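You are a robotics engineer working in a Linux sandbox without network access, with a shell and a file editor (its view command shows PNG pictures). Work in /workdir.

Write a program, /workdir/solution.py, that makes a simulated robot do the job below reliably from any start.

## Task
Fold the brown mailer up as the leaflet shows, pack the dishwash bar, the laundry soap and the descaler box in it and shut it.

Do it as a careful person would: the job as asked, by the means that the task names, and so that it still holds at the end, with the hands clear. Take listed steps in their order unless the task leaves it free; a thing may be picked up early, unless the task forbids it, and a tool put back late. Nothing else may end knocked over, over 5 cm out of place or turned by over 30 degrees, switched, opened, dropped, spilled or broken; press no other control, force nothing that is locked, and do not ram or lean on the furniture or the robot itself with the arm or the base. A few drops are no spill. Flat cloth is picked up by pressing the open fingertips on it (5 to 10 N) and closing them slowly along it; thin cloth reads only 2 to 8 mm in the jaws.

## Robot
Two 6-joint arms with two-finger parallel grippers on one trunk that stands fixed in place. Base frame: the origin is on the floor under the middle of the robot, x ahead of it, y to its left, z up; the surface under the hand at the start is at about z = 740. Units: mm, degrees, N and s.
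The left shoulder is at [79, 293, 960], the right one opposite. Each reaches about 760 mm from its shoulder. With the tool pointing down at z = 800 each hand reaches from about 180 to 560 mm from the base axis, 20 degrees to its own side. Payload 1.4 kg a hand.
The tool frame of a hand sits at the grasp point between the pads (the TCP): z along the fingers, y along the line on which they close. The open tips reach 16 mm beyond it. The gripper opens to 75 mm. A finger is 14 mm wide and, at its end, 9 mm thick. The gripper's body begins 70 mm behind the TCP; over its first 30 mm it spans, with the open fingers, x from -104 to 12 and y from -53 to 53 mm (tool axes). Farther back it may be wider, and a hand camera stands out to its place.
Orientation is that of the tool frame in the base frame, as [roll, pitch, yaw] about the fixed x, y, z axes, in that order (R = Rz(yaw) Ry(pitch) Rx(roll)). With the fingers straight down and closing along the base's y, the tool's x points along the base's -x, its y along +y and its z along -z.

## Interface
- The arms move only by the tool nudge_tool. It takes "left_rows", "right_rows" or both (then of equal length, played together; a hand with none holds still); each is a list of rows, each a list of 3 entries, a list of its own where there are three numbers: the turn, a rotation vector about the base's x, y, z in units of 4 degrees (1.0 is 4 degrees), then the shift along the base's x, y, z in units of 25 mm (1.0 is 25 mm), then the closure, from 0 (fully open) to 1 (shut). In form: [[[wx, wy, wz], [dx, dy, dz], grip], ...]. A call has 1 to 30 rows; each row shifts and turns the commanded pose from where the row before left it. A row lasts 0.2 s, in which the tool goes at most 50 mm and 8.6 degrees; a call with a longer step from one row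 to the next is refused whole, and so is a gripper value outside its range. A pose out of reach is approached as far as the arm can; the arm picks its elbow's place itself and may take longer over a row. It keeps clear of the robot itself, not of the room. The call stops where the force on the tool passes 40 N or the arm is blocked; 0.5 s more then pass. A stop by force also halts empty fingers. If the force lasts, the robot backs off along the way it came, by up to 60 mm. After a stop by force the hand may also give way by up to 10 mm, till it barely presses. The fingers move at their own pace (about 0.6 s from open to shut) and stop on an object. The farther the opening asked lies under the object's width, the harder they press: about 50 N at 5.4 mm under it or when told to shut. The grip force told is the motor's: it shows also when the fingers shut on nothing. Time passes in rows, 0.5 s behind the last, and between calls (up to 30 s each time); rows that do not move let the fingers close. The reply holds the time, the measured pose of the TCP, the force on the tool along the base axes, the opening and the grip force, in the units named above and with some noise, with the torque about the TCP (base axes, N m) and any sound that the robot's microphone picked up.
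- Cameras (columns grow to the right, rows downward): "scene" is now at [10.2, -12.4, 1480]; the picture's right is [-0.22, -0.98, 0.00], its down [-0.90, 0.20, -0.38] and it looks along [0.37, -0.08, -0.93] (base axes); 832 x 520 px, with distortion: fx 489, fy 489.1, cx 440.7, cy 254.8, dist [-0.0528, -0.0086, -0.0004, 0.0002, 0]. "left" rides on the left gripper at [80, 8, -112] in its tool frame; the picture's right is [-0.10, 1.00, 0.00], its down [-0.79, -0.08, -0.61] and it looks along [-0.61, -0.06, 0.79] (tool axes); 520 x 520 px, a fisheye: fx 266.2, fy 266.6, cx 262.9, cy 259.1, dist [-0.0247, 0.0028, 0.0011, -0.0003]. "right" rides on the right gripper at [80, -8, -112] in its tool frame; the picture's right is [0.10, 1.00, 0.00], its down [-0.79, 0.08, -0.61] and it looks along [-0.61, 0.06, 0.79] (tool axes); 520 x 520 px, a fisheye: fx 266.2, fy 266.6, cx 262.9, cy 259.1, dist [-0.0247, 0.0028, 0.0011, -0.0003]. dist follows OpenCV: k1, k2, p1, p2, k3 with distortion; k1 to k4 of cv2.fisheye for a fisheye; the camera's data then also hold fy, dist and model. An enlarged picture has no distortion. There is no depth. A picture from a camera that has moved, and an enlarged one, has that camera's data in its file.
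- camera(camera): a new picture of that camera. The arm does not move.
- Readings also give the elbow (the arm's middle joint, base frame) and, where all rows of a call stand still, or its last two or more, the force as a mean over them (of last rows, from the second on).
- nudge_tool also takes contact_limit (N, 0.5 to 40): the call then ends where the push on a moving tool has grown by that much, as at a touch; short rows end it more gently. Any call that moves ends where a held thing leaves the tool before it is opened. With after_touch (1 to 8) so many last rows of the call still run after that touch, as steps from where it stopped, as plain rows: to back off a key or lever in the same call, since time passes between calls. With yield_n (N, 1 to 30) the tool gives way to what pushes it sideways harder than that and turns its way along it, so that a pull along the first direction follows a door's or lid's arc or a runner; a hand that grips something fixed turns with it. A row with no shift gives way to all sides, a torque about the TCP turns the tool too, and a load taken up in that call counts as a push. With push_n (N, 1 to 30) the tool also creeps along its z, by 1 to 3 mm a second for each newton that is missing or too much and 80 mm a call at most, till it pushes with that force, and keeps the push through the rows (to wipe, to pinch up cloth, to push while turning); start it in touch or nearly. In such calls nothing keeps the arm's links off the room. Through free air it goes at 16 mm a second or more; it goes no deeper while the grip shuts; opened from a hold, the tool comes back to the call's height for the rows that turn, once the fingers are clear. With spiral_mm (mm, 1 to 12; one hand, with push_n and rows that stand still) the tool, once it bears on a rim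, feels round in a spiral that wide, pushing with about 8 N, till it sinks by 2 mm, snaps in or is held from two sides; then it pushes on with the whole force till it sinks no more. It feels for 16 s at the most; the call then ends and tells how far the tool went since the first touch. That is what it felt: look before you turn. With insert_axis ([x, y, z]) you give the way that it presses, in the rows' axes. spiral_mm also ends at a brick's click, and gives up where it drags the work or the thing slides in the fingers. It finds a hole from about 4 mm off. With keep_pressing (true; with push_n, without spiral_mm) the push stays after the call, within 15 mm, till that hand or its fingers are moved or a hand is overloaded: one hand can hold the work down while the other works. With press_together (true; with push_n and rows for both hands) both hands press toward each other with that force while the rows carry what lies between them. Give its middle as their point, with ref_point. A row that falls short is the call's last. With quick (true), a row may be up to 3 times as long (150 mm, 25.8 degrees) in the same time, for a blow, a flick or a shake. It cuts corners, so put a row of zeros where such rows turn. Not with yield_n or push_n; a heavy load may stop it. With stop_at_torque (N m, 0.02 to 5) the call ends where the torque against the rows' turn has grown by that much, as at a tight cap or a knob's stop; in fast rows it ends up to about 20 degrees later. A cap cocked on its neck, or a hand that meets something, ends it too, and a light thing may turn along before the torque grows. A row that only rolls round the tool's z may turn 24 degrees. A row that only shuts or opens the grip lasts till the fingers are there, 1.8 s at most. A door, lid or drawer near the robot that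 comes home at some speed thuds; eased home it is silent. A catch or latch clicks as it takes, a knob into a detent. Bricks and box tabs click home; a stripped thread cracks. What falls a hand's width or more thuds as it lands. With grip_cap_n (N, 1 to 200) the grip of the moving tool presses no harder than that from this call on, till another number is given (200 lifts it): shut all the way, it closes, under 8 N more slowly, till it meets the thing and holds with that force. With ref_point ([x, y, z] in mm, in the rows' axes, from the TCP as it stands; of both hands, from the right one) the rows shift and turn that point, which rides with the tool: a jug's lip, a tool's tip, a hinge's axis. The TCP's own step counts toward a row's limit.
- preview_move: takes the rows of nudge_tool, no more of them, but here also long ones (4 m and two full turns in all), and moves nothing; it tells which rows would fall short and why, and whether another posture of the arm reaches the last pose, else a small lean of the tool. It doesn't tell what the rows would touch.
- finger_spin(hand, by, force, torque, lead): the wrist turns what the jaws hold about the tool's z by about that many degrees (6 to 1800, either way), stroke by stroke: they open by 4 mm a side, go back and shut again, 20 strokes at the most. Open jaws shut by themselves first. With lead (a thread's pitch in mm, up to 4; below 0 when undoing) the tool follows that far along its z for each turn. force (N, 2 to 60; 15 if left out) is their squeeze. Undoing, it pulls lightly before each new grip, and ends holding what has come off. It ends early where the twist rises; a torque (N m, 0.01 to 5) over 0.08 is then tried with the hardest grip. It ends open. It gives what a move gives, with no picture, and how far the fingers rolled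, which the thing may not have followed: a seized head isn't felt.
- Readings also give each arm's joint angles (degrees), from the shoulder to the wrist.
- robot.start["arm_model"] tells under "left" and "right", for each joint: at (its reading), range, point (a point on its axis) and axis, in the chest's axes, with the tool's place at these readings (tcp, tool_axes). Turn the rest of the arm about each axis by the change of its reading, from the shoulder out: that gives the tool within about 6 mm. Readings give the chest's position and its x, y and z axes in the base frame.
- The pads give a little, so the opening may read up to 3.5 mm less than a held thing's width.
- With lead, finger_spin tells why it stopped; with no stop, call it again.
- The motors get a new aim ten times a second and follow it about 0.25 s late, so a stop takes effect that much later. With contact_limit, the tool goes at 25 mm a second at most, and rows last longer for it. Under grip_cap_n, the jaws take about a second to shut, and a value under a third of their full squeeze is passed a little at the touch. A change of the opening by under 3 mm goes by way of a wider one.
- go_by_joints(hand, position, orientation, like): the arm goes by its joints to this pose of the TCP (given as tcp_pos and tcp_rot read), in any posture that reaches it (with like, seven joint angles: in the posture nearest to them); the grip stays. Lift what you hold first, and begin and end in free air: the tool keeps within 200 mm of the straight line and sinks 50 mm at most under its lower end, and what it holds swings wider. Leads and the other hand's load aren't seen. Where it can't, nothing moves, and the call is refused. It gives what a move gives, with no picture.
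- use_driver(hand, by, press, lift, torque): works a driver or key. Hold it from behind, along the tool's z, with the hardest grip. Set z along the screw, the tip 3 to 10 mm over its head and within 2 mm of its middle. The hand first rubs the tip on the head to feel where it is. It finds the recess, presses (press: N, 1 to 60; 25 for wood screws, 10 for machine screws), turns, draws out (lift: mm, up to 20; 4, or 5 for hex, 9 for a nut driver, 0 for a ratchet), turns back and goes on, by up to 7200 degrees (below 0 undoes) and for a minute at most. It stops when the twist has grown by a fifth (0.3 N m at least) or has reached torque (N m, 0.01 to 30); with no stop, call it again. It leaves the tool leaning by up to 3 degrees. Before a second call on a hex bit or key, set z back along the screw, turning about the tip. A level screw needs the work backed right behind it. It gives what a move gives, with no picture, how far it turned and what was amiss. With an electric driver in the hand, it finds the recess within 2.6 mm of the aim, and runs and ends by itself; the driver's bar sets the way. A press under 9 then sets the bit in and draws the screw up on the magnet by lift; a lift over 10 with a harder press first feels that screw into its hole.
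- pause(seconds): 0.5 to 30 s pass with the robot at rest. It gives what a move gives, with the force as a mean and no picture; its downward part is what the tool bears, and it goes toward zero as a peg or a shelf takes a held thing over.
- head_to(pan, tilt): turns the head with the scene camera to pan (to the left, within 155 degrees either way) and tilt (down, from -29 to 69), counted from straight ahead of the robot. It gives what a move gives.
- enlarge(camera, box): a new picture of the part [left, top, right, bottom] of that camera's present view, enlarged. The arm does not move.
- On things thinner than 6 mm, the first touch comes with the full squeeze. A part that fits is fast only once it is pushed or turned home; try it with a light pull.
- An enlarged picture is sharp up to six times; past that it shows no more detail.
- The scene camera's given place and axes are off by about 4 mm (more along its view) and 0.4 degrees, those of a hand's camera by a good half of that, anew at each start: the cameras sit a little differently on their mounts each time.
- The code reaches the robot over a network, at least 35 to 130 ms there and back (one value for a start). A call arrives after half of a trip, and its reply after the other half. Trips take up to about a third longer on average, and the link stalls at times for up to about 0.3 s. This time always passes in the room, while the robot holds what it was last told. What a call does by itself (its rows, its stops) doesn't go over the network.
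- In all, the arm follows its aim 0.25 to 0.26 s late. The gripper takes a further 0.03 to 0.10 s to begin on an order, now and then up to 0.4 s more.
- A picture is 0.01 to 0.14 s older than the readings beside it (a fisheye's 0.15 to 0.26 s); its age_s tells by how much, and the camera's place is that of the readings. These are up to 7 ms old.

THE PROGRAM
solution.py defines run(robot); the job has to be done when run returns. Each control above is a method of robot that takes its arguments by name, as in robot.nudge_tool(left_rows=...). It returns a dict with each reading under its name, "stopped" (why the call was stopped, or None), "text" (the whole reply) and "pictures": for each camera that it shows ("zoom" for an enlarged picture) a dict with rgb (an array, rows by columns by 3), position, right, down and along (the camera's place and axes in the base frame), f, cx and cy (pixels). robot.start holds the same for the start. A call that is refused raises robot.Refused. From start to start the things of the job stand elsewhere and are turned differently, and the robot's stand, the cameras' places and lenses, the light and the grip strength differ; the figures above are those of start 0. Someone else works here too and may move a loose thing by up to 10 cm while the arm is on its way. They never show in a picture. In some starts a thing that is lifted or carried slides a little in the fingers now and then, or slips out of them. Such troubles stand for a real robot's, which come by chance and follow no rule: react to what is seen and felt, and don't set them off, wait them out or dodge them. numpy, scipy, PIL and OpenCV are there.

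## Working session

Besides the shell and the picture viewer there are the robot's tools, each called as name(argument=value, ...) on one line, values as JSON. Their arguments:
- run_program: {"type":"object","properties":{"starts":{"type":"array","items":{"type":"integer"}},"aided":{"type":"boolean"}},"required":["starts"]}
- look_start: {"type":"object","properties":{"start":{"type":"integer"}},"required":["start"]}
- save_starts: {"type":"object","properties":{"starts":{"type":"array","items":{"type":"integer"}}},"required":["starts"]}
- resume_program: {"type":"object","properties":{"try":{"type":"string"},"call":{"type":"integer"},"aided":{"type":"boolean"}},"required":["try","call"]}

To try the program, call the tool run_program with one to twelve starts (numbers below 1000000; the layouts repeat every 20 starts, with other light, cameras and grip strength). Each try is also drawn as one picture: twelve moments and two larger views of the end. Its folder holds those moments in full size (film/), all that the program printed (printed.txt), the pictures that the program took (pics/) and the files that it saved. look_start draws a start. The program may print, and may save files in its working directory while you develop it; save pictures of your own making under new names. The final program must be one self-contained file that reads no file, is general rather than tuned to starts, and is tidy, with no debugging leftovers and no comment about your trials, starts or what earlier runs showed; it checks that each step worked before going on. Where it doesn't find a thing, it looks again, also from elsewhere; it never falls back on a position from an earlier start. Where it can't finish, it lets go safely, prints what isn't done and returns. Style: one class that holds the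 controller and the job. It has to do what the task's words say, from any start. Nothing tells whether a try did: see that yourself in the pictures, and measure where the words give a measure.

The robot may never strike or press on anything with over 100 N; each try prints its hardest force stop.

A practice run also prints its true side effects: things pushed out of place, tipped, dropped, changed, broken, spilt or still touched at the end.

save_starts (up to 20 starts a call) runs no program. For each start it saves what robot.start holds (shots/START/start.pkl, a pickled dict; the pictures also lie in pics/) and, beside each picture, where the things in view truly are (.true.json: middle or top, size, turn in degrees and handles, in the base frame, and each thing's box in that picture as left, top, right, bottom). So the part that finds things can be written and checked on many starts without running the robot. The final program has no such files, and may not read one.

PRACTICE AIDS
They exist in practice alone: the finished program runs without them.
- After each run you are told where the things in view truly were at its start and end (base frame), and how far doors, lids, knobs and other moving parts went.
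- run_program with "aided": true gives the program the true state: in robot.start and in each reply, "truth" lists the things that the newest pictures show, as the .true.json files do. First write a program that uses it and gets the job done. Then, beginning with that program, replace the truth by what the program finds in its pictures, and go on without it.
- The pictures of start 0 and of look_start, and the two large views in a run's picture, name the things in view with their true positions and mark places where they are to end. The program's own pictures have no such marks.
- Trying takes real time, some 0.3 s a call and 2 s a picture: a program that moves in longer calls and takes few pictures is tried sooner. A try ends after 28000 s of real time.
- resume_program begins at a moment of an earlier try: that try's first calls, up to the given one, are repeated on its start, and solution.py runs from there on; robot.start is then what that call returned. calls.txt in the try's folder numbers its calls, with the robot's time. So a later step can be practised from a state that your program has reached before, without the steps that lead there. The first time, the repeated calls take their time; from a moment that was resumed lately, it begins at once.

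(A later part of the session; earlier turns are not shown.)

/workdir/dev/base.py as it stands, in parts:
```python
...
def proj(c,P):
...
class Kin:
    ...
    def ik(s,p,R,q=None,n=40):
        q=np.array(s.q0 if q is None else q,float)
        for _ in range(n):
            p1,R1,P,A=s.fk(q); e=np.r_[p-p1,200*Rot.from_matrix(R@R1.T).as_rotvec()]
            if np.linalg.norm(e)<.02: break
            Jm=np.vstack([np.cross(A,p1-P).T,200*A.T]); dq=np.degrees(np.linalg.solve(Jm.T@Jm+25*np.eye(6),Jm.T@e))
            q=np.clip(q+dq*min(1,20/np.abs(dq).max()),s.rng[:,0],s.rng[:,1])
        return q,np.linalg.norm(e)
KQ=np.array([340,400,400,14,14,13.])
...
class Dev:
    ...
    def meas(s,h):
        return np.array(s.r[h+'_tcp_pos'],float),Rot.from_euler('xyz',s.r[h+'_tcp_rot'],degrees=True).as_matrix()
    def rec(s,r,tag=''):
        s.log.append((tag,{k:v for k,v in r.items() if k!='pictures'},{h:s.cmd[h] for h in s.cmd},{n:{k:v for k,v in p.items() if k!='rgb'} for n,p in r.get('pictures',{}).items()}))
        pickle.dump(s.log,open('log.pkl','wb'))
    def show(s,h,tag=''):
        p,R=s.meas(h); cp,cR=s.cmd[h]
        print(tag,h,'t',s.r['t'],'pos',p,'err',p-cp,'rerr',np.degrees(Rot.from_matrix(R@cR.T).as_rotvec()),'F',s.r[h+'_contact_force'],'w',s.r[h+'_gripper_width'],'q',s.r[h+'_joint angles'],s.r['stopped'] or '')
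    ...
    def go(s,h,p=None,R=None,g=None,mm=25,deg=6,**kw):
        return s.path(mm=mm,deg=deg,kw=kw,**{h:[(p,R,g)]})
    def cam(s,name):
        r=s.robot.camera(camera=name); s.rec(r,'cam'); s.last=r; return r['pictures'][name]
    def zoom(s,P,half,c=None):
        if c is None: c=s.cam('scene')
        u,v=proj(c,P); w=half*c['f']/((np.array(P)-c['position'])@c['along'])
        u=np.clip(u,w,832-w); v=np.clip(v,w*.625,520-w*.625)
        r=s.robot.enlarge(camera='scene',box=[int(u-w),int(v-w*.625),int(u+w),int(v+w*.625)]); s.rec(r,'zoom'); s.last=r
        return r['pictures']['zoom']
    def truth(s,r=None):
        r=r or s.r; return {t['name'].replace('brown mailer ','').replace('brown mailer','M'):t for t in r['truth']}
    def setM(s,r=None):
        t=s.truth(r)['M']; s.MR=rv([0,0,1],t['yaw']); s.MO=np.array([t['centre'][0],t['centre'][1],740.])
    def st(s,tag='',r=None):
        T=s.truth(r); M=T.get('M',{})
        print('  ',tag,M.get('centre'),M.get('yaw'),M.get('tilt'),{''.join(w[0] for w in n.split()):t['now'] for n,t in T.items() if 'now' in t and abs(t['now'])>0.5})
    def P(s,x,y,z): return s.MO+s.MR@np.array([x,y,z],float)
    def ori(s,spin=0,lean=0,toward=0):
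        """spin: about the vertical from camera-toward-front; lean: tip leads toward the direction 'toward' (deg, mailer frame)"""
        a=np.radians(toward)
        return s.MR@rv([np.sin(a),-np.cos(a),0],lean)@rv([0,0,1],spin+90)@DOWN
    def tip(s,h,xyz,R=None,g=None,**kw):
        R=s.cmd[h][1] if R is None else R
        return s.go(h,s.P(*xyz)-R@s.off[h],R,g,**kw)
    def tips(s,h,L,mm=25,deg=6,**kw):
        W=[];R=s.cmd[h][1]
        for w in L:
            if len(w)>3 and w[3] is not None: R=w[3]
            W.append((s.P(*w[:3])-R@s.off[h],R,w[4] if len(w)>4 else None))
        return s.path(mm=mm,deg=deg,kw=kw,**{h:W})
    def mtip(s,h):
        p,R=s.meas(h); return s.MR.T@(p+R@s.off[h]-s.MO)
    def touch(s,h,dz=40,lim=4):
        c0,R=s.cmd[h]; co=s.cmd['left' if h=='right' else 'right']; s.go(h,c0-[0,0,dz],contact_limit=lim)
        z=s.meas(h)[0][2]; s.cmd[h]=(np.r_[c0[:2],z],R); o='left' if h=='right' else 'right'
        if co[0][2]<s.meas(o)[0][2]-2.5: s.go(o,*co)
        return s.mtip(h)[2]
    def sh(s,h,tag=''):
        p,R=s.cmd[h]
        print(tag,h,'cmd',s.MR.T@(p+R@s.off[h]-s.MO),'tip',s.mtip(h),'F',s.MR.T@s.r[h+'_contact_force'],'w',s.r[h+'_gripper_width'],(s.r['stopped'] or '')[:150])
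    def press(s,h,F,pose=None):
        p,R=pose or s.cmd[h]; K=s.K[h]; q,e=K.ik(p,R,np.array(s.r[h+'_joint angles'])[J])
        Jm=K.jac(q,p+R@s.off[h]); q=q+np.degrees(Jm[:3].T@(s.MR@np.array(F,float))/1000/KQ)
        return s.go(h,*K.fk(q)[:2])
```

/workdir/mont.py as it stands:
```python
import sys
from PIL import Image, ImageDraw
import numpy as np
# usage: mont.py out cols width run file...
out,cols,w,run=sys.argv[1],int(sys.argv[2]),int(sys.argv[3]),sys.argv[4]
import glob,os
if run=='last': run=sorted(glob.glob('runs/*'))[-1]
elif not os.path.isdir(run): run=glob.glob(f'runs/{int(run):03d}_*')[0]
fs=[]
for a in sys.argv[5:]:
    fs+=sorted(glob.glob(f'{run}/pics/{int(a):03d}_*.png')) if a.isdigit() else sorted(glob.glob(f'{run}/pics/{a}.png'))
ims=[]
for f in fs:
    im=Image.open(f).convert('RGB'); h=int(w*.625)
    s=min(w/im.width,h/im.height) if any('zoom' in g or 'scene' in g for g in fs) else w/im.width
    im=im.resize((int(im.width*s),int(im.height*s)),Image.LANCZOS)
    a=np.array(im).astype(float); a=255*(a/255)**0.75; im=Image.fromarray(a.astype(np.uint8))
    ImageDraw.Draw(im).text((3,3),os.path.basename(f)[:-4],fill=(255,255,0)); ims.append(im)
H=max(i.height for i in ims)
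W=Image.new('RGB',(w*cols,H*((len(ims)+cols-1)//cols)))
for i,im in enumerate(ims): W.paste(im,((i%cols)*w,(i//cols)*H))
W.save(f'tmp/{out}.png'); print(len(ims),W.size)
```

run_program(starts=[12], aided=true)

```text
start 12: the program ran to its end; ended at 77 s after 43 calls; force stops 0; side effects: parcel is still touched; parcel right back ear is still touched; picture: runs/011_start12/film.png
truly, at the start (base frame, mm): brown mailer middle [376.0, -54.0, 741.0], turned -97.0 degrees; dishwash bar middle [590.0, 147.0, 752.0], turned 8.0 degrees; brown mailer inside top [380.0, -55.0, 743.0], turned -97.0 degrees; laundry soap middle [572.0, 230.0, 752.0], turned 12.0 degrees; descaler box middle [555.0, 313.0, 752.0], turned 15.0 degrees; bath cleaner card middle [296.0, 624.0, 778.0], turned -90.0 degrees; shelf divider middle [360.0, 447.0, 775.0], turned 0.0 degrees; floor wash card middle [296.0, 736.0, 778.0], turned -90.0 degrees; shelf divider middle [410.0, 447.0, 775.0], turned 0.0 degrees; brown mailer front wall middle [279.0, -42.0, 741.0], turned to 0.0 degrees (shut 90.0, open 0.0); brown mailer right front ear middle [263.0, -175.0, 741.0], turned to -0.0 degrees (shut 90.0, open 0.0); shelf divider middle [460.0, 447.0, 775.0], turned 0.0 degrees; card holder middle [295.0, 792.0, 750.0], turned -90.0 degrees; divider holder middle [460.0, 447.0, 750.0], turned -90.0 degrees; brown mailer right outer wall middle [358.0, -193.0, 741.0], turned to 0.0 degrees (shut 90.0, open 0.0); brown mailer left front ear middle [298.0, 92.0, 741.0], turned to -0.0 degrees (shut 90.0, open 0.0)
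truly, at the end (base frame, mm): brown mailer middle [377.0, -55.0, 741.0], turned -96.0 degrees; dishwash bar middle [590.0, 147.0, 752.0], turned 8.0 degrees; brown mailer inside top [381.0, -55.0, 743.0], turned -96.0 degrees; laundry soap middle [572.0, 230.0, 752.0], turned 12.0 degrees; descaler box middle [555.0, 313.0, 752.0], turned 15.0 degrees; brown mailer right back ear middle [459.0, -199.0, 744.0], turned to 5.2 degrees (shut 90.0, open 0.0); brown mailer left outer wall middle [393.0, 84.0, 741.0], turned to 0.0 degrees (shut 90.0, open 0.0); brown mailer right outer wall middle [362.0, -194.0, 741.0], turned to 0.0 degrees (shut 90.0, open 0.0); brown mailer right wall top middle [358.0, -229.0, 742.0], turned to -0.0 degrees (shut 90.0, open 0.0); brown mailer left wall top middle [397.0, 119.0, 742.0], turned to -0.0 degrees (shut 90.0, open 0.0); brown mailer right lid wing middle [559.0, -196.0, 742.0], turned to -0.0 degrees (shut 90.0, open 0.0); brown mailer front wall middle [280.0, -44.0, 742.0], turned to 0.0 degrees (shut 90.0, open 0.0); brown mailer back wall middle [475.0, -65.0, 741.0], turned to 0.0 degrees (shut 90.0, open 0.0); brown mailer left front ear middle [296.0, 90.0, 742.0], turned to 0.0 degrees (shut 90.0, open 0.0); brown mailer left back ear middle [488.0, 69.0, 742.0], turned to 0.0 degrees (shut 90.0, open 0.0); brown mailer right inner wall middle [355.0, -263.0, 742.0], turned to -0.0 degrees (shut 90.0, open 0.0)
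truly, parts that move: brown mailer front wall turns from 90 (shut) to 0 (open) degrees: 0 at the start, 0 to 0 on the way, 0 at the end; brown mailer right front ear turns from 90 (shut) to 0 (open) degrees: -0 at the start, -0 to -0 on the way, -0 at the end; brown mailer right outer wall turns from 90 (shut) to 0 (open) degrees: 0 at the start, 0 to 0.1 on the way, 0 at the end; brown mailer left front ear turns from 90 (shut) to 0 (open) degrees: -0 at the start, -0 to -0 on the way, 0 at the end; brown mailer right inner wall turns from 90 (shut) to 0 (open) degrees: 0 at the start, 0 to 0 on the way, -0 at the end; brown mailer right wall top turns from 90 (shut) to 0 (open) degrees: 0 at the start, 0 to 0 on the way, -0 at the end; brown mailer right back ear turns from 90 (shut) to 0 (open) degrees: 0 at the start, 0 to 27.4 on the way, 5.2 at the end; brown mailer right lid wing turns from 90 (shut) to 0 (open) degrees: 0 at the start, 0 to 0 on the way, -0 at the end
.7] tip [-62.8  -0.9   0.2] F [ 1.1 -2.7 12.2] w 0.0 
    [376.0, -55.0, 741.0] -97.0 0 {}
 right cmd [152.   92.   18.6] tip [154.   91.9  16.4] F [ 1.5 -0.5 -0.7] w 74.5 
   nopic [376.0, -55.0, 741.0] -97.0 0 {}
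   pic [376.0, -55.0, 741.0] -97.0 0 {}
 right cmd [182.   92.    2.3] tip [181.5  92.    2.3] F [0.1 2.  1.6] w 74.5 
 right cmd [151.   92.    2.3] tip [164.5  91.1   1.7] F [ 5.4 -2.4  0.9] w 74.5 
 left cmd [-74.2   1.   -8.7] tip [-62.   -1.3   0.3] F [ 0.4 -1.9 11.9] w 0.0 
    [376.0, -55.0, 741.0] -97.0 0 {}
 right cmd [148.2  92.   18. ] tip [150.1  92.1  16.5] F [-0.1  0.7 -1.7] w 74.5 
   nopic [377.0, -55.0, 741.0] -97.0 0 {'rbe': 0.9}
   pic [377.0, -55.0, 741.0] -97.0 0 {'rbe': 0.9}
 right cmd [182.  92.   1.] tip [181.4  91.7   0.8] F [ 0.3 -0.7  0.2] w 74.5 
 right cmd [151.   92.    0.8] tip [164.   90.9   0.4] F [ 5.4 -1.   1.5] w 74.5 
 left cmd [-74.2   1.   -8.7] tip [-61.8  -1.1   0.1] F [ 1.2  1.2 12. ] w 0.0 
    [377.0, -55.0, 741.0] -97.0 0 {'rbe': 0.9}
 right cmd [148.2  92.   16.5] tip [162.4  91.8  14.3] F [ 5.2 -1.3 -0.7] w 74.5 
   nopic [377.0, -55.0, 741.0] -97.0 0 {'rbe': 13.8}
   pic [377.0, -55.0, 741.0] -97.0 0 {'rbe': 13.9}
 right cmd [147.3  92.   16.2] tip [161.2  92.4  14.8] F [ 4.5 -1.   0.4] w 74.5 
   at 20 [377.0, -55.0, 741.0] -96.0 0 {'rbe': 14.1}
   back [377.0, -55.0, 741.0] -96.0 0 {'rbe': 9.0}
 right cmd [139.5  92.   29.7] tip [156.   92.5  28.6] F [4.7 0.9 0.2] w 74.5 
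   at 40 [377.0, -55.0, 741.0] -96.0 0 {'rbe': 27.4}
   back [377.0, -55.0, 741.0] -96.0 0 {'rbe': 8.9}
 right cmd [124.   92.   41.6] tip [128.3  89.8  40.7] F [ 0.8 -1.   0.7] w 74.5 
   at 65 [377.0, -55.0, 741.0] -96.0 0 {'rbe': 14.2}
   back [377.0, -55.0, 741.0] -96.0 0 {'rbe': 9.7}
 right cmd [105.   92.   45.8] tip [105.1  91.9  44.6] F [ 0.6 -2.3  0.7] w 74.5 
   at 90 [377.0, -55.0, 741.0] -96.0 0 {'rbe': 11.0}
   pic [377.0, -55.0, 741.0] -96.0 0 {'rbe': 11.0}
   back [377.0, -55.0, 741.0] -96.0 0 {'rbe': 5.8}
 right cmd [86.  92.  41.6] tip [84.6 90.6 41. ] F [ 1.  -1.8 -0.9] w 74.5 
   at 115 [377.0, -55.0, 741.0] -96.0 0 {'rbe': 11.0}
   back [377.0, -55.0, 741.0] -96.0 0 {'rbe': 9.4}
 right cmd [70.5 92.  29.7] tip [68.5 91.  29.2] F [ 1.1 -1.5  0.8] w 74.5 
   at 140 [377.0, -55.0, 741.0] -96.0 0 {'rbe': 10.9}
   pic [377.0, -55.0, 741.0] -96.0 0 {'rbe': 10.9}
   back [377.0, -55.0, 741.0] -96.0 0 {'rbe': 5.8}
   pause [377.0, -55.0, 741.0] -96.0 0 {'rbe': 5.6}
   pause [377.0, -55.0, 741.0] -96.0 0 {'rbe': 5.2}
```

```bash
cd /workdir; python3 mont.py a 4 450 last '*zoom'; cat $(ls -d runs/* | tail -1)/printed.txt | cut -c1-130 | head -14
```

```text
8 (1800, 560)
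 left cmd [-74.2   1.   -8.7] tip [-63.4  -0.9   1.1] F [1.5 1.  8.8] w 0.0 
 right cmd [182.   92.    1.4] tip [182.4  92.    1.5] F [0.3 3.5 4.3] w 74.5 
 right cmd [155.   92.    1.5] tip [164.8  91.2   1.1] F [ 4.2 -1.5  0.7] w 74.5 
 left cmd [-74.2   1.   -8.7] tip [-62.8  -0.9   0.2] F [ 1.1 -2.7 12.2] w 0.0 
    [376.0, -55.0, 741.0] -97.0 0 {}
 right cmd [152.   92.   18.6] tip [154.   91.9  16.4] F [ 1.5 -0.5 -0.7] w 74.5 
   nopic [376.0, -55.0, 741.0] -97.0 0 {}
   pic [376.0, -55.0, 741.0] -97.0 0 {}
 right cmd [182.   92.    2.3] tip [181.5  92.    2.3] F [0.1 2.  1.6] w 74.5 
 right cmd [151.   92.    2.3] tip [164.5  91.1   1.7] F [ 5.4 -2.4  0.9] w 74.5 
 left cmd [-74.2   1.   -8.7] tip [-62.   -1.3   0.3] F [ 0.4 -1.9 11.9] w 0.0 
    [376.0, -55.0, 741.0] -97.0 0 {}
 right cmd [148.2  92.   18. ] tip [150.1  92.1  16.5] F [-0.1  0.7 -1.7] w 74.5 
   nopic [377.0, -55.0, 741.0] -97.0 0 {'rbe': 0.9}
```

View /workdir/tmp/a.png

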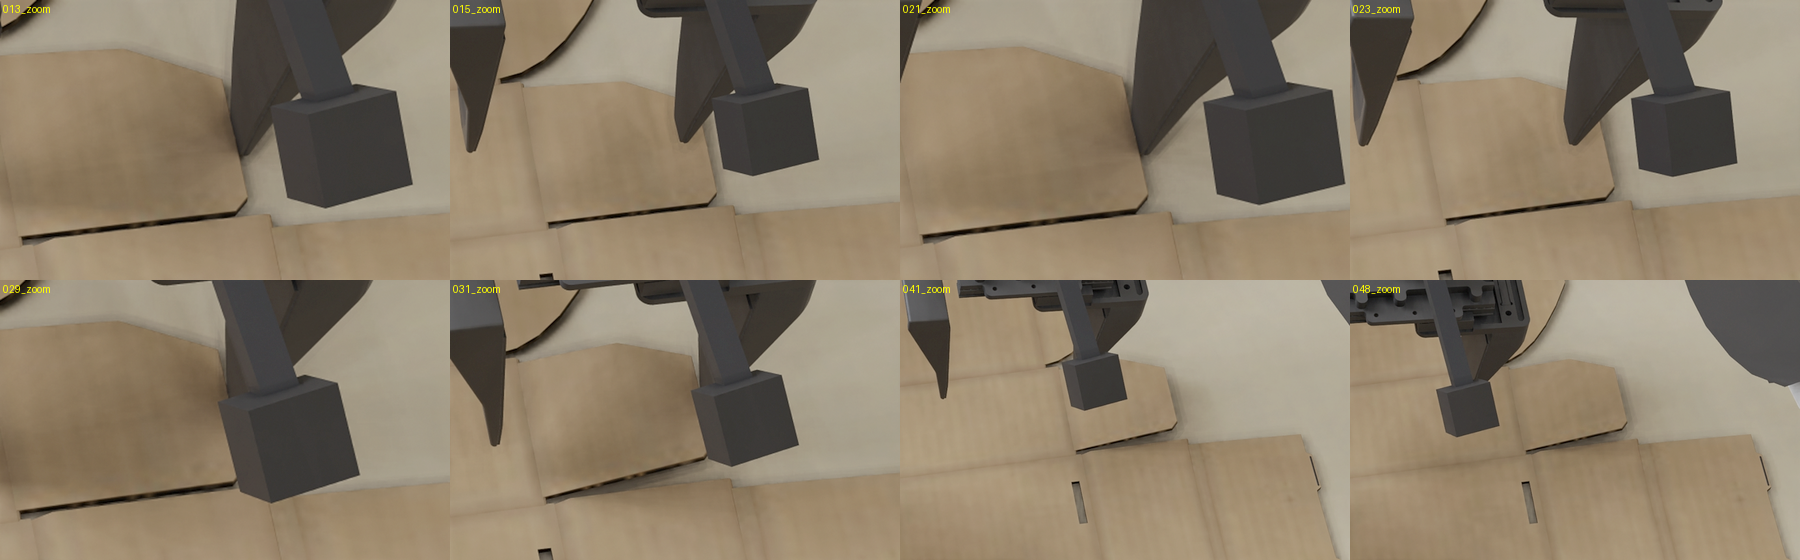

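```bash
cd /workdir; cat >> dev/base.py <<'E'
    def ang(s,n): return s.truth().get(n,{}).get('now')
    def defl(s,h):
        """force from the joints' give"""
        K=s.K[h]; q0=np.array(s.r[h+'_joint angles'])[J]; p,R=s.meas(h); qm,_=K.ik(p,R,q0); qc,_=K.ik(*s.cmd[h],q0)
        return np.radians(qm-qc)*KQ
E
cat > dev/e2.py <<'E'
def run(robot):
    d=Dev(robot); d.setM()
    robot.head_to(pan=-15,tilt=62)
    d.go('right',[400,-300,900],None,0)
    d.tip('left',(-60,0,40),d.ori(0,20,0),1)
    z=d.touch('left',80); d.press('left',(0,0,-22)); d.sh('left')
    c=d.cam('scene'); d.off['right']=np.array([0,-37.5,16])
    N='right back ear'
    for lean,push in ((8,20),(3,20),(12,24)):
        d.tip('right',(182,92,25),d.ori(0,lean,180))
        z=d.touch('right',50); d.sh('right')
        d.tip('right',(167-push,92,z),mm=5); d.sh('right'); d.sh('left'); d.st()
        def arc(a,r=62,h=0): return (105+r*np.cos(np.radians(a))-push,92,z+r*np.sin(np.radians(a))-h)
        for a in (2,4,8,15,25):
            d.tips('right',[arc(a)],mm=1.5); print(a,d.mtip('right'),d.ang(N),d.defl('right').round(2))
        if d.ang(N)>10: break
    else: return
    d.tips('right',[(178,92,z+24),(178,92,z+1.5)]); print('free',d.ang(N))
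    push=2
    d.tips('right',[arc(15,h=12)]); print('regrip',d.ang(N))
    for A in (40,65,90,115,140,160):
        def pt(a): return arc(a,h=12) if a<=90 else (105+50*np.cos(np.radians(a))+1,92,z+50*np.sin(np.radians(a))+3)
        d.tips('right',[pt(a) for a in np.arange(20,A,10)]+[pt(A)]); print('at',A,d.mtip('right'),d.ang(N),d.defl('right').round(2))
        if A in(90,140): d.zoom(d.P(130,80,20),130,c)
        d.tips('right',[pt(a) for a in np.arange(A,14,-10)]+[(178,92,8)]); print('back',d.ang(N))
        d.r=robot.pause(seconds=2); print('pause',d.ang(N))
    d.zoom(d.P(130,80,20),130,c)
    for t in (5,10):
        d.r=robot.pause(seconds=t); d.st('pause')
E
cat dev/base.py dev/e2.py > solution.py
```

```text
(no output)
```

run_program(starts=[12], aided=true)

```text
start 12: the program ran to its end; ended at 105 s after 49 calls; force stops 0; side effects: parcel is still touched; picture: runs/012_start12/film.png
truly, at the start (base frame, mm): brown mailer middle [376.0, -54.0, 741.0], turned -97.0 degrees; dishwash bar middle [590.0, 147.0, 752.0], turned 8.0 degrees; brown mailer inside top [380.0, -55.0, 743.0], turned -97.0 degrees; laundry soap middle [572.0, 230.0, 752.0], turned 12.0 degrees; descaler box middle [555.0, 313.0, 752.0], turned 15.0 degrees; bath cleaner card middle [296.0, 624.0, 778.0], turned -90.0 degrees; shelf divider middle [360.0, 447.0, 775.0], turned 0.0 degrees; floor wash card middle [296.0, 736.0, 778.0], turned -90.0 degrees; shelf divider middle [410.0, 447.0, 775.0], turned 0.0 degrees; brown mailer front wall middle [279.0, -42.0, 741.0], turned to 0.0 degrees (shut 90.0, open 0.0); brown mailer right front ear middle [263.0, -175.0, 741.0], turned to -0.0 degrees (shut 90.0, open 0.0); shelf divider middle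 [460.0, 447.0, 775.0], turned 0.0 degrees; card holder middle [295.0, 792.0, 750.0], turned -90.0 degrees; divider holder middle [460.0, 447.0, 750.0], turned -90.0 degrees; brown mailer right outer wall middle [358.0, -193.0, 741.0], turned to 0.0 degrees (shut 90.0, open 0.0); brown mailer left front ear middle [298.0, 92.0, 741.0], turned to -0.0 degrees (shut 90.0, open 0.0)
truly, at the end (base frame, mm): brown mailer middle [376.0, -56.0, 741.0], turned -97.0 degrees; dishwash bar middle [590.0, 147.0, 752.0], turned 8.0 degrees; brown mailer inside top [380.0, -56.0, 743.0], turned -97.0 degrees; laundry soap middle [572.0, 230.0, 752.0], turned 12.0 degrees; descaler box middle [555.0, 313.0, 752.0], turned 15.0 degrees; brown mailer right back ear middle [459.0, -176.0, 771.0], turned to 82.2 degrees (shut 90.0, open 0.0); brown mailer left outer wall middle [393.0, 83.0, 741.0], turned to 0.0 degrees (shut 90.0, open 0.0); brown mailer right outer wall middle [359.0, -195.0, 742.0], turned to 0.0 degrees (shut 90.0, open 0.0); brown mailer right wall top middle [355.0, -229.0, 742.0], turned to -0.0 degrees (shut 90.0, open 0.0); brown mailer right lid wing middle [556.0, -199.0, 742.0], turned to -0.0 degrees (shut 90.0, open 0.0); brown mailer left wall top middle [397.0, 118.0, 742.0], turned to -0.0 degrees (shut 90.0, open 0.0); brown mailer front wall middle [279.0, -44.0, 742.0], turned to 0.1 degrees (shut 90.0, open 0.0); brown mailer right inner wall middle [351.0, -263.0, 742.0], turned to -0.0 degrees (shut 90.0, open 0.0); brown mailer left front ear middle [297.0, 90.0, 742.0], turned to 0.0 degrees (shut 90.0, open 0.0); brown mailer back wall middle [474.0, -68.0, 741.0], turned to 0.0 degrees (shut 90.0, open 0.0); brown mailer left back ear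 middle [489.0, 66.0, 741.0], turned to 0.0 degrees (shut 90.0, open 0.0)
truly, parts that move: brown mailer front wall turns from 90 (shut) to 0 (open) degrees: 0 at the start, 0 to 0.1 on the way, 0.1 at the end; brown mailer right front ear turns from 90 (shut) to 0 (open) degrees: -0 at the start, -0 to -0 on the way, -0 at the end; brown mailer right outer wall turns from 90 (shut) to 0 (open) degrees: 0 at the start, 0 to 0 on the way, 0 at the end; brown mailer left front ear turns from 90 (shut) to 0 (open) degrees: -0 at the start, -0 to -0 on the way, 0 at the end; brown mailer right inner wall turns from 90 (shut) to 0 (open) degrees: 0 at the start, 0 to 0 on the way, -0 at the end; brown mailer right wall top turns from 90 (shut) to 0 (open) degrees: 0 at the start, 0 to 0 on the way, -0 at the end; brown mailer right back ear turns from 90 (shut) to 0 (open) degrees: 0 at the start, 0 to 159.8 on the way, 82.2 at the end; brown mailer right lid wing turns from 90 (shut) to 0 (open) degrees: 0 at the start, 0 to 0 on the way, -0 at the end
 left cmd [-82.5   1.5 -15.4] tip [-63.8  -1.2  -0.7] F [ 0.3 -2.5 15.4] w 0.0 
 right cmd [182.  92.   1.] tip [182.4  92.3   1. ] F [ 1.6 -1.7  0.3] w 74.5 
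 right cmd [147.  92.   1.] tip [164.2  91.3   0.9] F [ 6.6 -1.8  0.2] w 74.5 
 left cmd [-82.5   1.5 -15.4] tip [-62.7  -1.2  -1.3] F [-0.7 -0.4 20. ] w 0.0 
    [376.0, -55.0, 741.0] -97.0 0 {'rbe': 0.7}
2 [164.1  91.7   1.8] 1.1 [-2.5  1.9  1.   0.2  0.9 -0.3]
4 [164.   91.7   3.3] 2.3 [-2.4  3.3 -0.2  0.3  0.9 -0.4]
8 [149.3  91.8   8.3] 0.9 [-0.3  1.6 -0.3  0.1  0.1 -0.2]
15 [146.7  91.7  14.2] 0.9 [-0.3  1.1  3.1 -0.1  0.1 -0.1]
25 [142.2  93.5  25.1] 0.9 [-0.   2.6 -1.2 -0.1  0.1 -0.1]
 right cmd [182.   92.   -0.2] tip [181.5  92.   -0.5] F [ 0.2 -0.1  0.1] w 74.5 
 right cmd [147.   92.   -0.5] tip [165.   91.8   4.2] F [ 7.7 -0.1  8. ] w 74.5 
 left cmd [-82.5   1.5 -15.4] tip [-61.9  -1.3  -1.5] F [ 2.4 -0.8 18.5] w 0.0 
    [376.0, -56.0, 741.0] -97.0 0 {'rbe': 5.6}
2 [165.   92.3   4.9] 5.9 [-3.7 -1.9  1.6  0.3  0.9 -0.3]
4 [164.5  92.6   6.1] 6.2 [-2.9 -0.6  1.1  0.3  0.9 -0.3]
8 [164.3  92.7   8.3] 8.0 [-3.   0.4  2.9  0.2  0.9 -0.3]
15 [163.3  93.   15.4] 14.8 [-3.3  0.4  3.3  0.1  0.9 -0.3]
25 [158.8  93.   27.5] 27.0 [-2.5  0.9 -0.8  0.3  0.9 -0.3]
free 7.6
regrip 8.1
at 40 [158.9  93.9  26.3] 29.3 [-2.4  0.8  1.1 -0.   0.4 -0.2]
back 11.0
pause 11.0
at 65 [138.9  92.2  45.5] 57.4 [-1.7 -0.5 -0.3  0.2  0.5 -0.2]
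back 24.8
pause 24.8
at 90 [105.5  92.6  49.6] 91.1 [-1.  -0.6  1.2 -0.   0.1 -0.1]
back 44.6
pause 44.6
at 115 [87.2 92.1 48.2] 112.4 [-1.3 -0.8  1.   0.   0.  -0.1]
back 56.3
pause 56.3
at 140 [69.1 91.7 35. ] 138.5 [-0.8 -0.4  0.4  0.  -0.  -0.1]
back 70.9
pause 70.9
at 160 [60.1 92.  19.6] 159.8 [-1.  -0.1  0.2  0.  -0.1 -0.1]
back 82.2
pause 82.2
   pause [376.0, -56.0, 741.0] -97.0 0 {'rbe': 82.2}
   pause [376.0, -56.0, 741.0] -97.0 0 {'rbe': 82.2}
```

```bash
cd /workdir; python3 mont.py a 3 500 last '*zoom'; cat $(ls -d runs/* | tail -1)/printed.txt | cut -c1-130 | head -14
```

```text
3 (1500, 311)
 left cmd [-82.5   1.5 -15.4] tip [-63.8  -1.2  -0.7] F [ 0.3 -2.5 15.4] w 0.0 
 right cmd [182.  92.   1.] tip [182.4  92.3   1. ] F [ 1.6 -1.7  0.3] w 74.5 
 right cmd [147.  92.   1.] tip [164.2  91.3   0.9] F [ 6.6 -1.8  0.2] w 74.5 
 left cmd [-82.5   1.5 -15.4] tip [-62.7  -1.2  -1.3] F [-0.7 -0.4 20. ] w 0.0 
    [376.0, -55.0, 741.0] -97.0 0 {'rbe': 0.7}
2 [164.1  91.7   1.8] 1.1 [-2.5  1.9  1.   0.2  0.9 -0.3]
4 [164.   91.7   3.3] 2.3 [-2.4  3.3 -0.2  0.3  0.9 -0.4]
8 [149.3  91.8   8.3] 0.9 [-0.3  1.6 -0.3  0.1  0.1 -0.2]
15 [146.7  91.7  14.2] 0.9 [-0.3  1.1  3.1 -0.1  0.1 -0.1]
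25 [142.2  93.5  25.1] 0.9 [-0.   2.6 -1.2 -0.1  0.1 -0.1]
 right cmd [182.   92.   -0.2] tip [181.5  92.   -0.5] F [ 0.2 -0.1  0.1] w 74.5 
 right cmd [147.   92.   -0.5] tip [165.   91.8   4.2] F [ 7.7 -0.1  8. ] w 74.5 
 left cmd [-82.5   1.5 -15.4] tip [-61.9  -1.3  -1.5] F [ 2.4 -0.8 18.5] w 0.0 
    [376.0, -56.0, 741.0] -97.0 0 {'rbe': 5.6}
```

View /workdir/tmp/a.png

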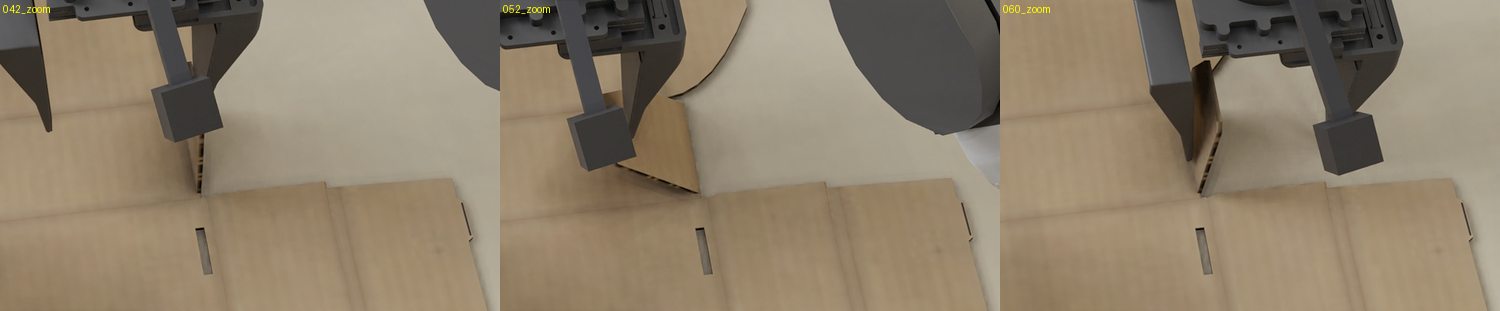

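```bash
cd /workdir; cat >> dev/base.py <<'E'
    def hzoom(s,name,P,half=45,c=None):
        if c is None: c=s.cam(name)
        u,v=proj(c,P); u=np.clip(u,half,520-half); v=np.clip(v,half,520-half)
        r=s.robot.enlarge(camera=name,box=[int(u-half),int(v-half),int(u+half),int(v+half)]); s.rec(r,'zoom'); s.last=r
        return r['pictures']['zoom']
E
cat > dev/e4.py <<'E'
def run(robot):
    d=Dev(robot); d.setM()
    d.go('right',[400,-100,900],None,0)
    d.tip('left',(-280,-70,120),d.ori(-90,44,0),0)
    d.tip('left',(-260,-70,8)); d.show('left')
    c=d.cam('left')
    d.off['right']=np.array([0,37.5,16])
    d.tip('right',(-120,-80,60),d.ori(-70,0,90)); d.show('right')
    for g,lean in ((0,5),(0,12),(1,0),(1,15),(1,-12)):
        d.off['right']=np.array([0,-37.5*(1-g),16])
        d.tip('right',(-205,-80,20),d.ori(-70,lean,90),g)
        if lean==5: d.cam('left'); d.show('right')
        z=d.touch('right',50); d.sh('right')
        d.hzoom('left',d.P(*d.mtip('right'))+[0,0,10],45,c)
        d.tip('right',(-205,-56,z),mm=5); d.sh('right'); d.st()
        d.hzoom('left',d.P(*d.mtip('right'))+[0,0,10],45,c)
        d.tip('right',(-205,-80,20)); 
        t=d.truth()['M']; print(t)
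E
cat dev/base.py dev/e4.py > solution.py
```

```text
(no output)
```

run_program(starts=[12], aided=true)

```text
start 12: the program crashed; ended at 11 s after 5 calls; force stops 0; side effects: none; picture: runs/013_start12/film.png
truly, at the start (base frame, mm): brown mailer middle [376.0, -54.0, 741.0], turned -97.0 degrees; dishwash bar middle [590.0, 147.0, 752.0], turned 8.0 degrees; brown mailer inside top [380.0, -55.0, 743.0], turned -97.0 degrees; laundry soap middle [572.0, 230.0, 752.0], turned 12.0 degrees; descaler box middle [555.0, 313.0, 752.0], turned 15.0 degrees; bath cleaner card middle [296.0, 624.0, 778.0], turned -90.0 degrees; shelf divider middle [360.0, 447.0, 775.0], turned 0.0 degrees; floor wash card middle [296.0, 736.0, 778.0], turned -90.0 degrees; shelf divider middle [410.0, 447.0, 775.0], turned 0.0 degrees; brown mailer front wall middle [279.0, -42.0, 741.0], turned to 0.0 degrees (shut 90.0, open 0.0); brown mailer right front ear middle [263.0, -175.0, 741.0], turned to -0.0 degrees (shut 90.0, open 0.0); shelf divider middle [460.0, 447.0, 775.0], turned 0.0 degrees; card holder middle [295.0, 792.0, 750.0], turned -90.0 degrees; divider holder middle [460.0, 447.0, 750.0], turned -90.0 degrees; brown mailer right outer wall middle [358.0, -193.0, 741.0], turned to 0.0 degrees (shut 90.0, open 0.0); brown mailer left front ear middle [298.0, 92.0, 741.0], turned to -0.0 degrees (shut 90.0, open 0.0)
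truly, at the end (base frame, mm): brown mailer middle [376.0, -54.0, 741.0], turned -97.0 degrees; dishwash bar middle [590.0, 147.0, 752.0], turned 8.0 degrees; brown mailer inside top [380.0, -55.0, 743.0], turned -97.0 degrees; laundry soap middle [572.0, 230.0, 752.0], turned 12.0 degrees; descaler box middle [555.0, 313.0, 752.0], turned 15.0 degrees; brown mailer left front ear middle [298.0, 92.0, 741.0], turned to -0.0 degrees (shut 90.0, open 0.0); brown mailer left inner wall middle [403.0, 153.0, 741.0], turned to 0.0 degrees (shut 90.0, open 0.0); brown mailer front wall middle [279.0, -42.0, 741.0], turned to 0.0 degrees (shut 90.0, open 0.0); brown mailer left wall top middle [399.0, 119.0, 741.0], turned to 0.0 degrees (shut 90.0, open 0.0); brown mailer left outer wall middle [394.0, 85.0, 741.0], turned to 0.0 degrees (shut 90.0, open 0.0); brown mailer left back ear middle [490.0, 67.0, 741.0], turned to 0.0 degrees (shut 90.0, open 0.0); shelf divider middle [360.0, 447.0, 775.0], turned 0.0 degrees; brown mailer back wall middle [474.0, -67.0, 741.0], turned to -0.0 degrees (shut 90.0, open 0.0); picking tray middle [572.0, 230.0, 745.0], turned 12.0 degrees; shelf divider middle [410.0, 447.0, 775.0], turned 0.0 degrees; brown mailer right front ear middle [263.0, -175.0, 741.0], turned to -0.0 degrees (shut 90.0, open 0.0)
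truly, parts that move: brown mailer front wall turns from 90 (shut) to 0 (open) degrees: 0 at the start, 0 to 0 on the way, 0 at the end; brown mailer right front ear turns from 90 (shut) to 0 (open) degrees: -0 at the start, -0 to -0 on the way, -0 at the end; brown mailer right outer wall turns from 90 (shut) to 0 (open) degrees: 0 at the start, 0 to 0 on the way, 0 at the end; brown mailer left front ear turns from 90 (shut) to 0 (open) degrees: -0 at the start, -0 to -0 on the way, -0 at the end; brown mailer back wall turns from 90 (shut) to 0 (open) degrees: -0 at the start, -0 to -0 on the way, -0 at the end; brown mailer right back ear turns from 90 (shut) to 0 (open) degrees: 0 at the start, 0 to 0 on the way, 0 at the end; brown mailer right wall top turns from 90 (shut) to 0 (open) degrees: 0 at the start, 0 to 0 on the way, 0 at the end; brown mailer right inner wall turns from 90 (shut) to 0 (open) degrees: 0 at the start, 0 to 0 on the way, 0 at the end
 left t 8.3 pos [339.7 224.2 758.6] err [ 0.1  0.6 -0.9] rerr [ 0.1  0.1 -0.2] F [-0.3, 0.0, 1.3] w 74.6 q [-1.4, 30.6, 0.0, 127.6, 30.1, 46.7, -101.8] 
SHORT right hand out of reach, approached as far as the arm can: row 12 (row 12: joint 6 at its end (1 is at the shoulder); short by 12.0 mm and 4.0 degrees)
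Traceback (most recent call last):
  File "solution.py", line 150, in run
    d.tip('right',(-120,-80,60),d.ori(-70,0,90)); d.show('right')
    ~~~~~^^^^^^^^^^^^^^^^^^^^^^^^^^^^^^^^^^^^^^^
  File "solution.py", line 112, in tip
    return s.go(h,s.P(*xyz)-R@s.off[h],R,g,**kw)
           ~~~~^^^^^^^^^^^^^^^^^^^^^^^^^^^^^^^^^
  File "solution.py", line 89, in go
    return s.path(mm=mm,deg=deg,kw=kw,**{h:[(p,R,g)]})
           ~~~~~~^^^^^^^^^^^^^^^^^^^^^^^^^^^^^^^^^^^^^
  File "solution.py", line 82, in path
    if s.strict: raise Short
                 ^^^^^^^^^^^
<run_path>.Short
```

```bash
cd /workdir; python3 mont.py a 3 640 last '*zoom' '0[0-9][1-9]_left'; cat $(ls -d runs/* | tail -1)/printed.txt | cut -c1-170 | head -8
```

```text
1 (1920, 640)
 left t 8.3 pos [339.7 224.2 758.6] err [ 0.1  0.6 -0.9] rerr [ 0.1  0.1 -0.2] F [-0.3, 0.0, 1.3] w 74.6 q [-1.4, 30.6, 0.0, 127.6, 30.1, 46.7, -101.8] 
SHORT right hand out of reach, approached as far as the arm can: row 12 (row 12: joint 6 at its end (1 is at the shoulder); short by 12.0 mm and 4.0 degrees)
Traceback (most recent call last):
  File "solution.py", line 150, in run
```

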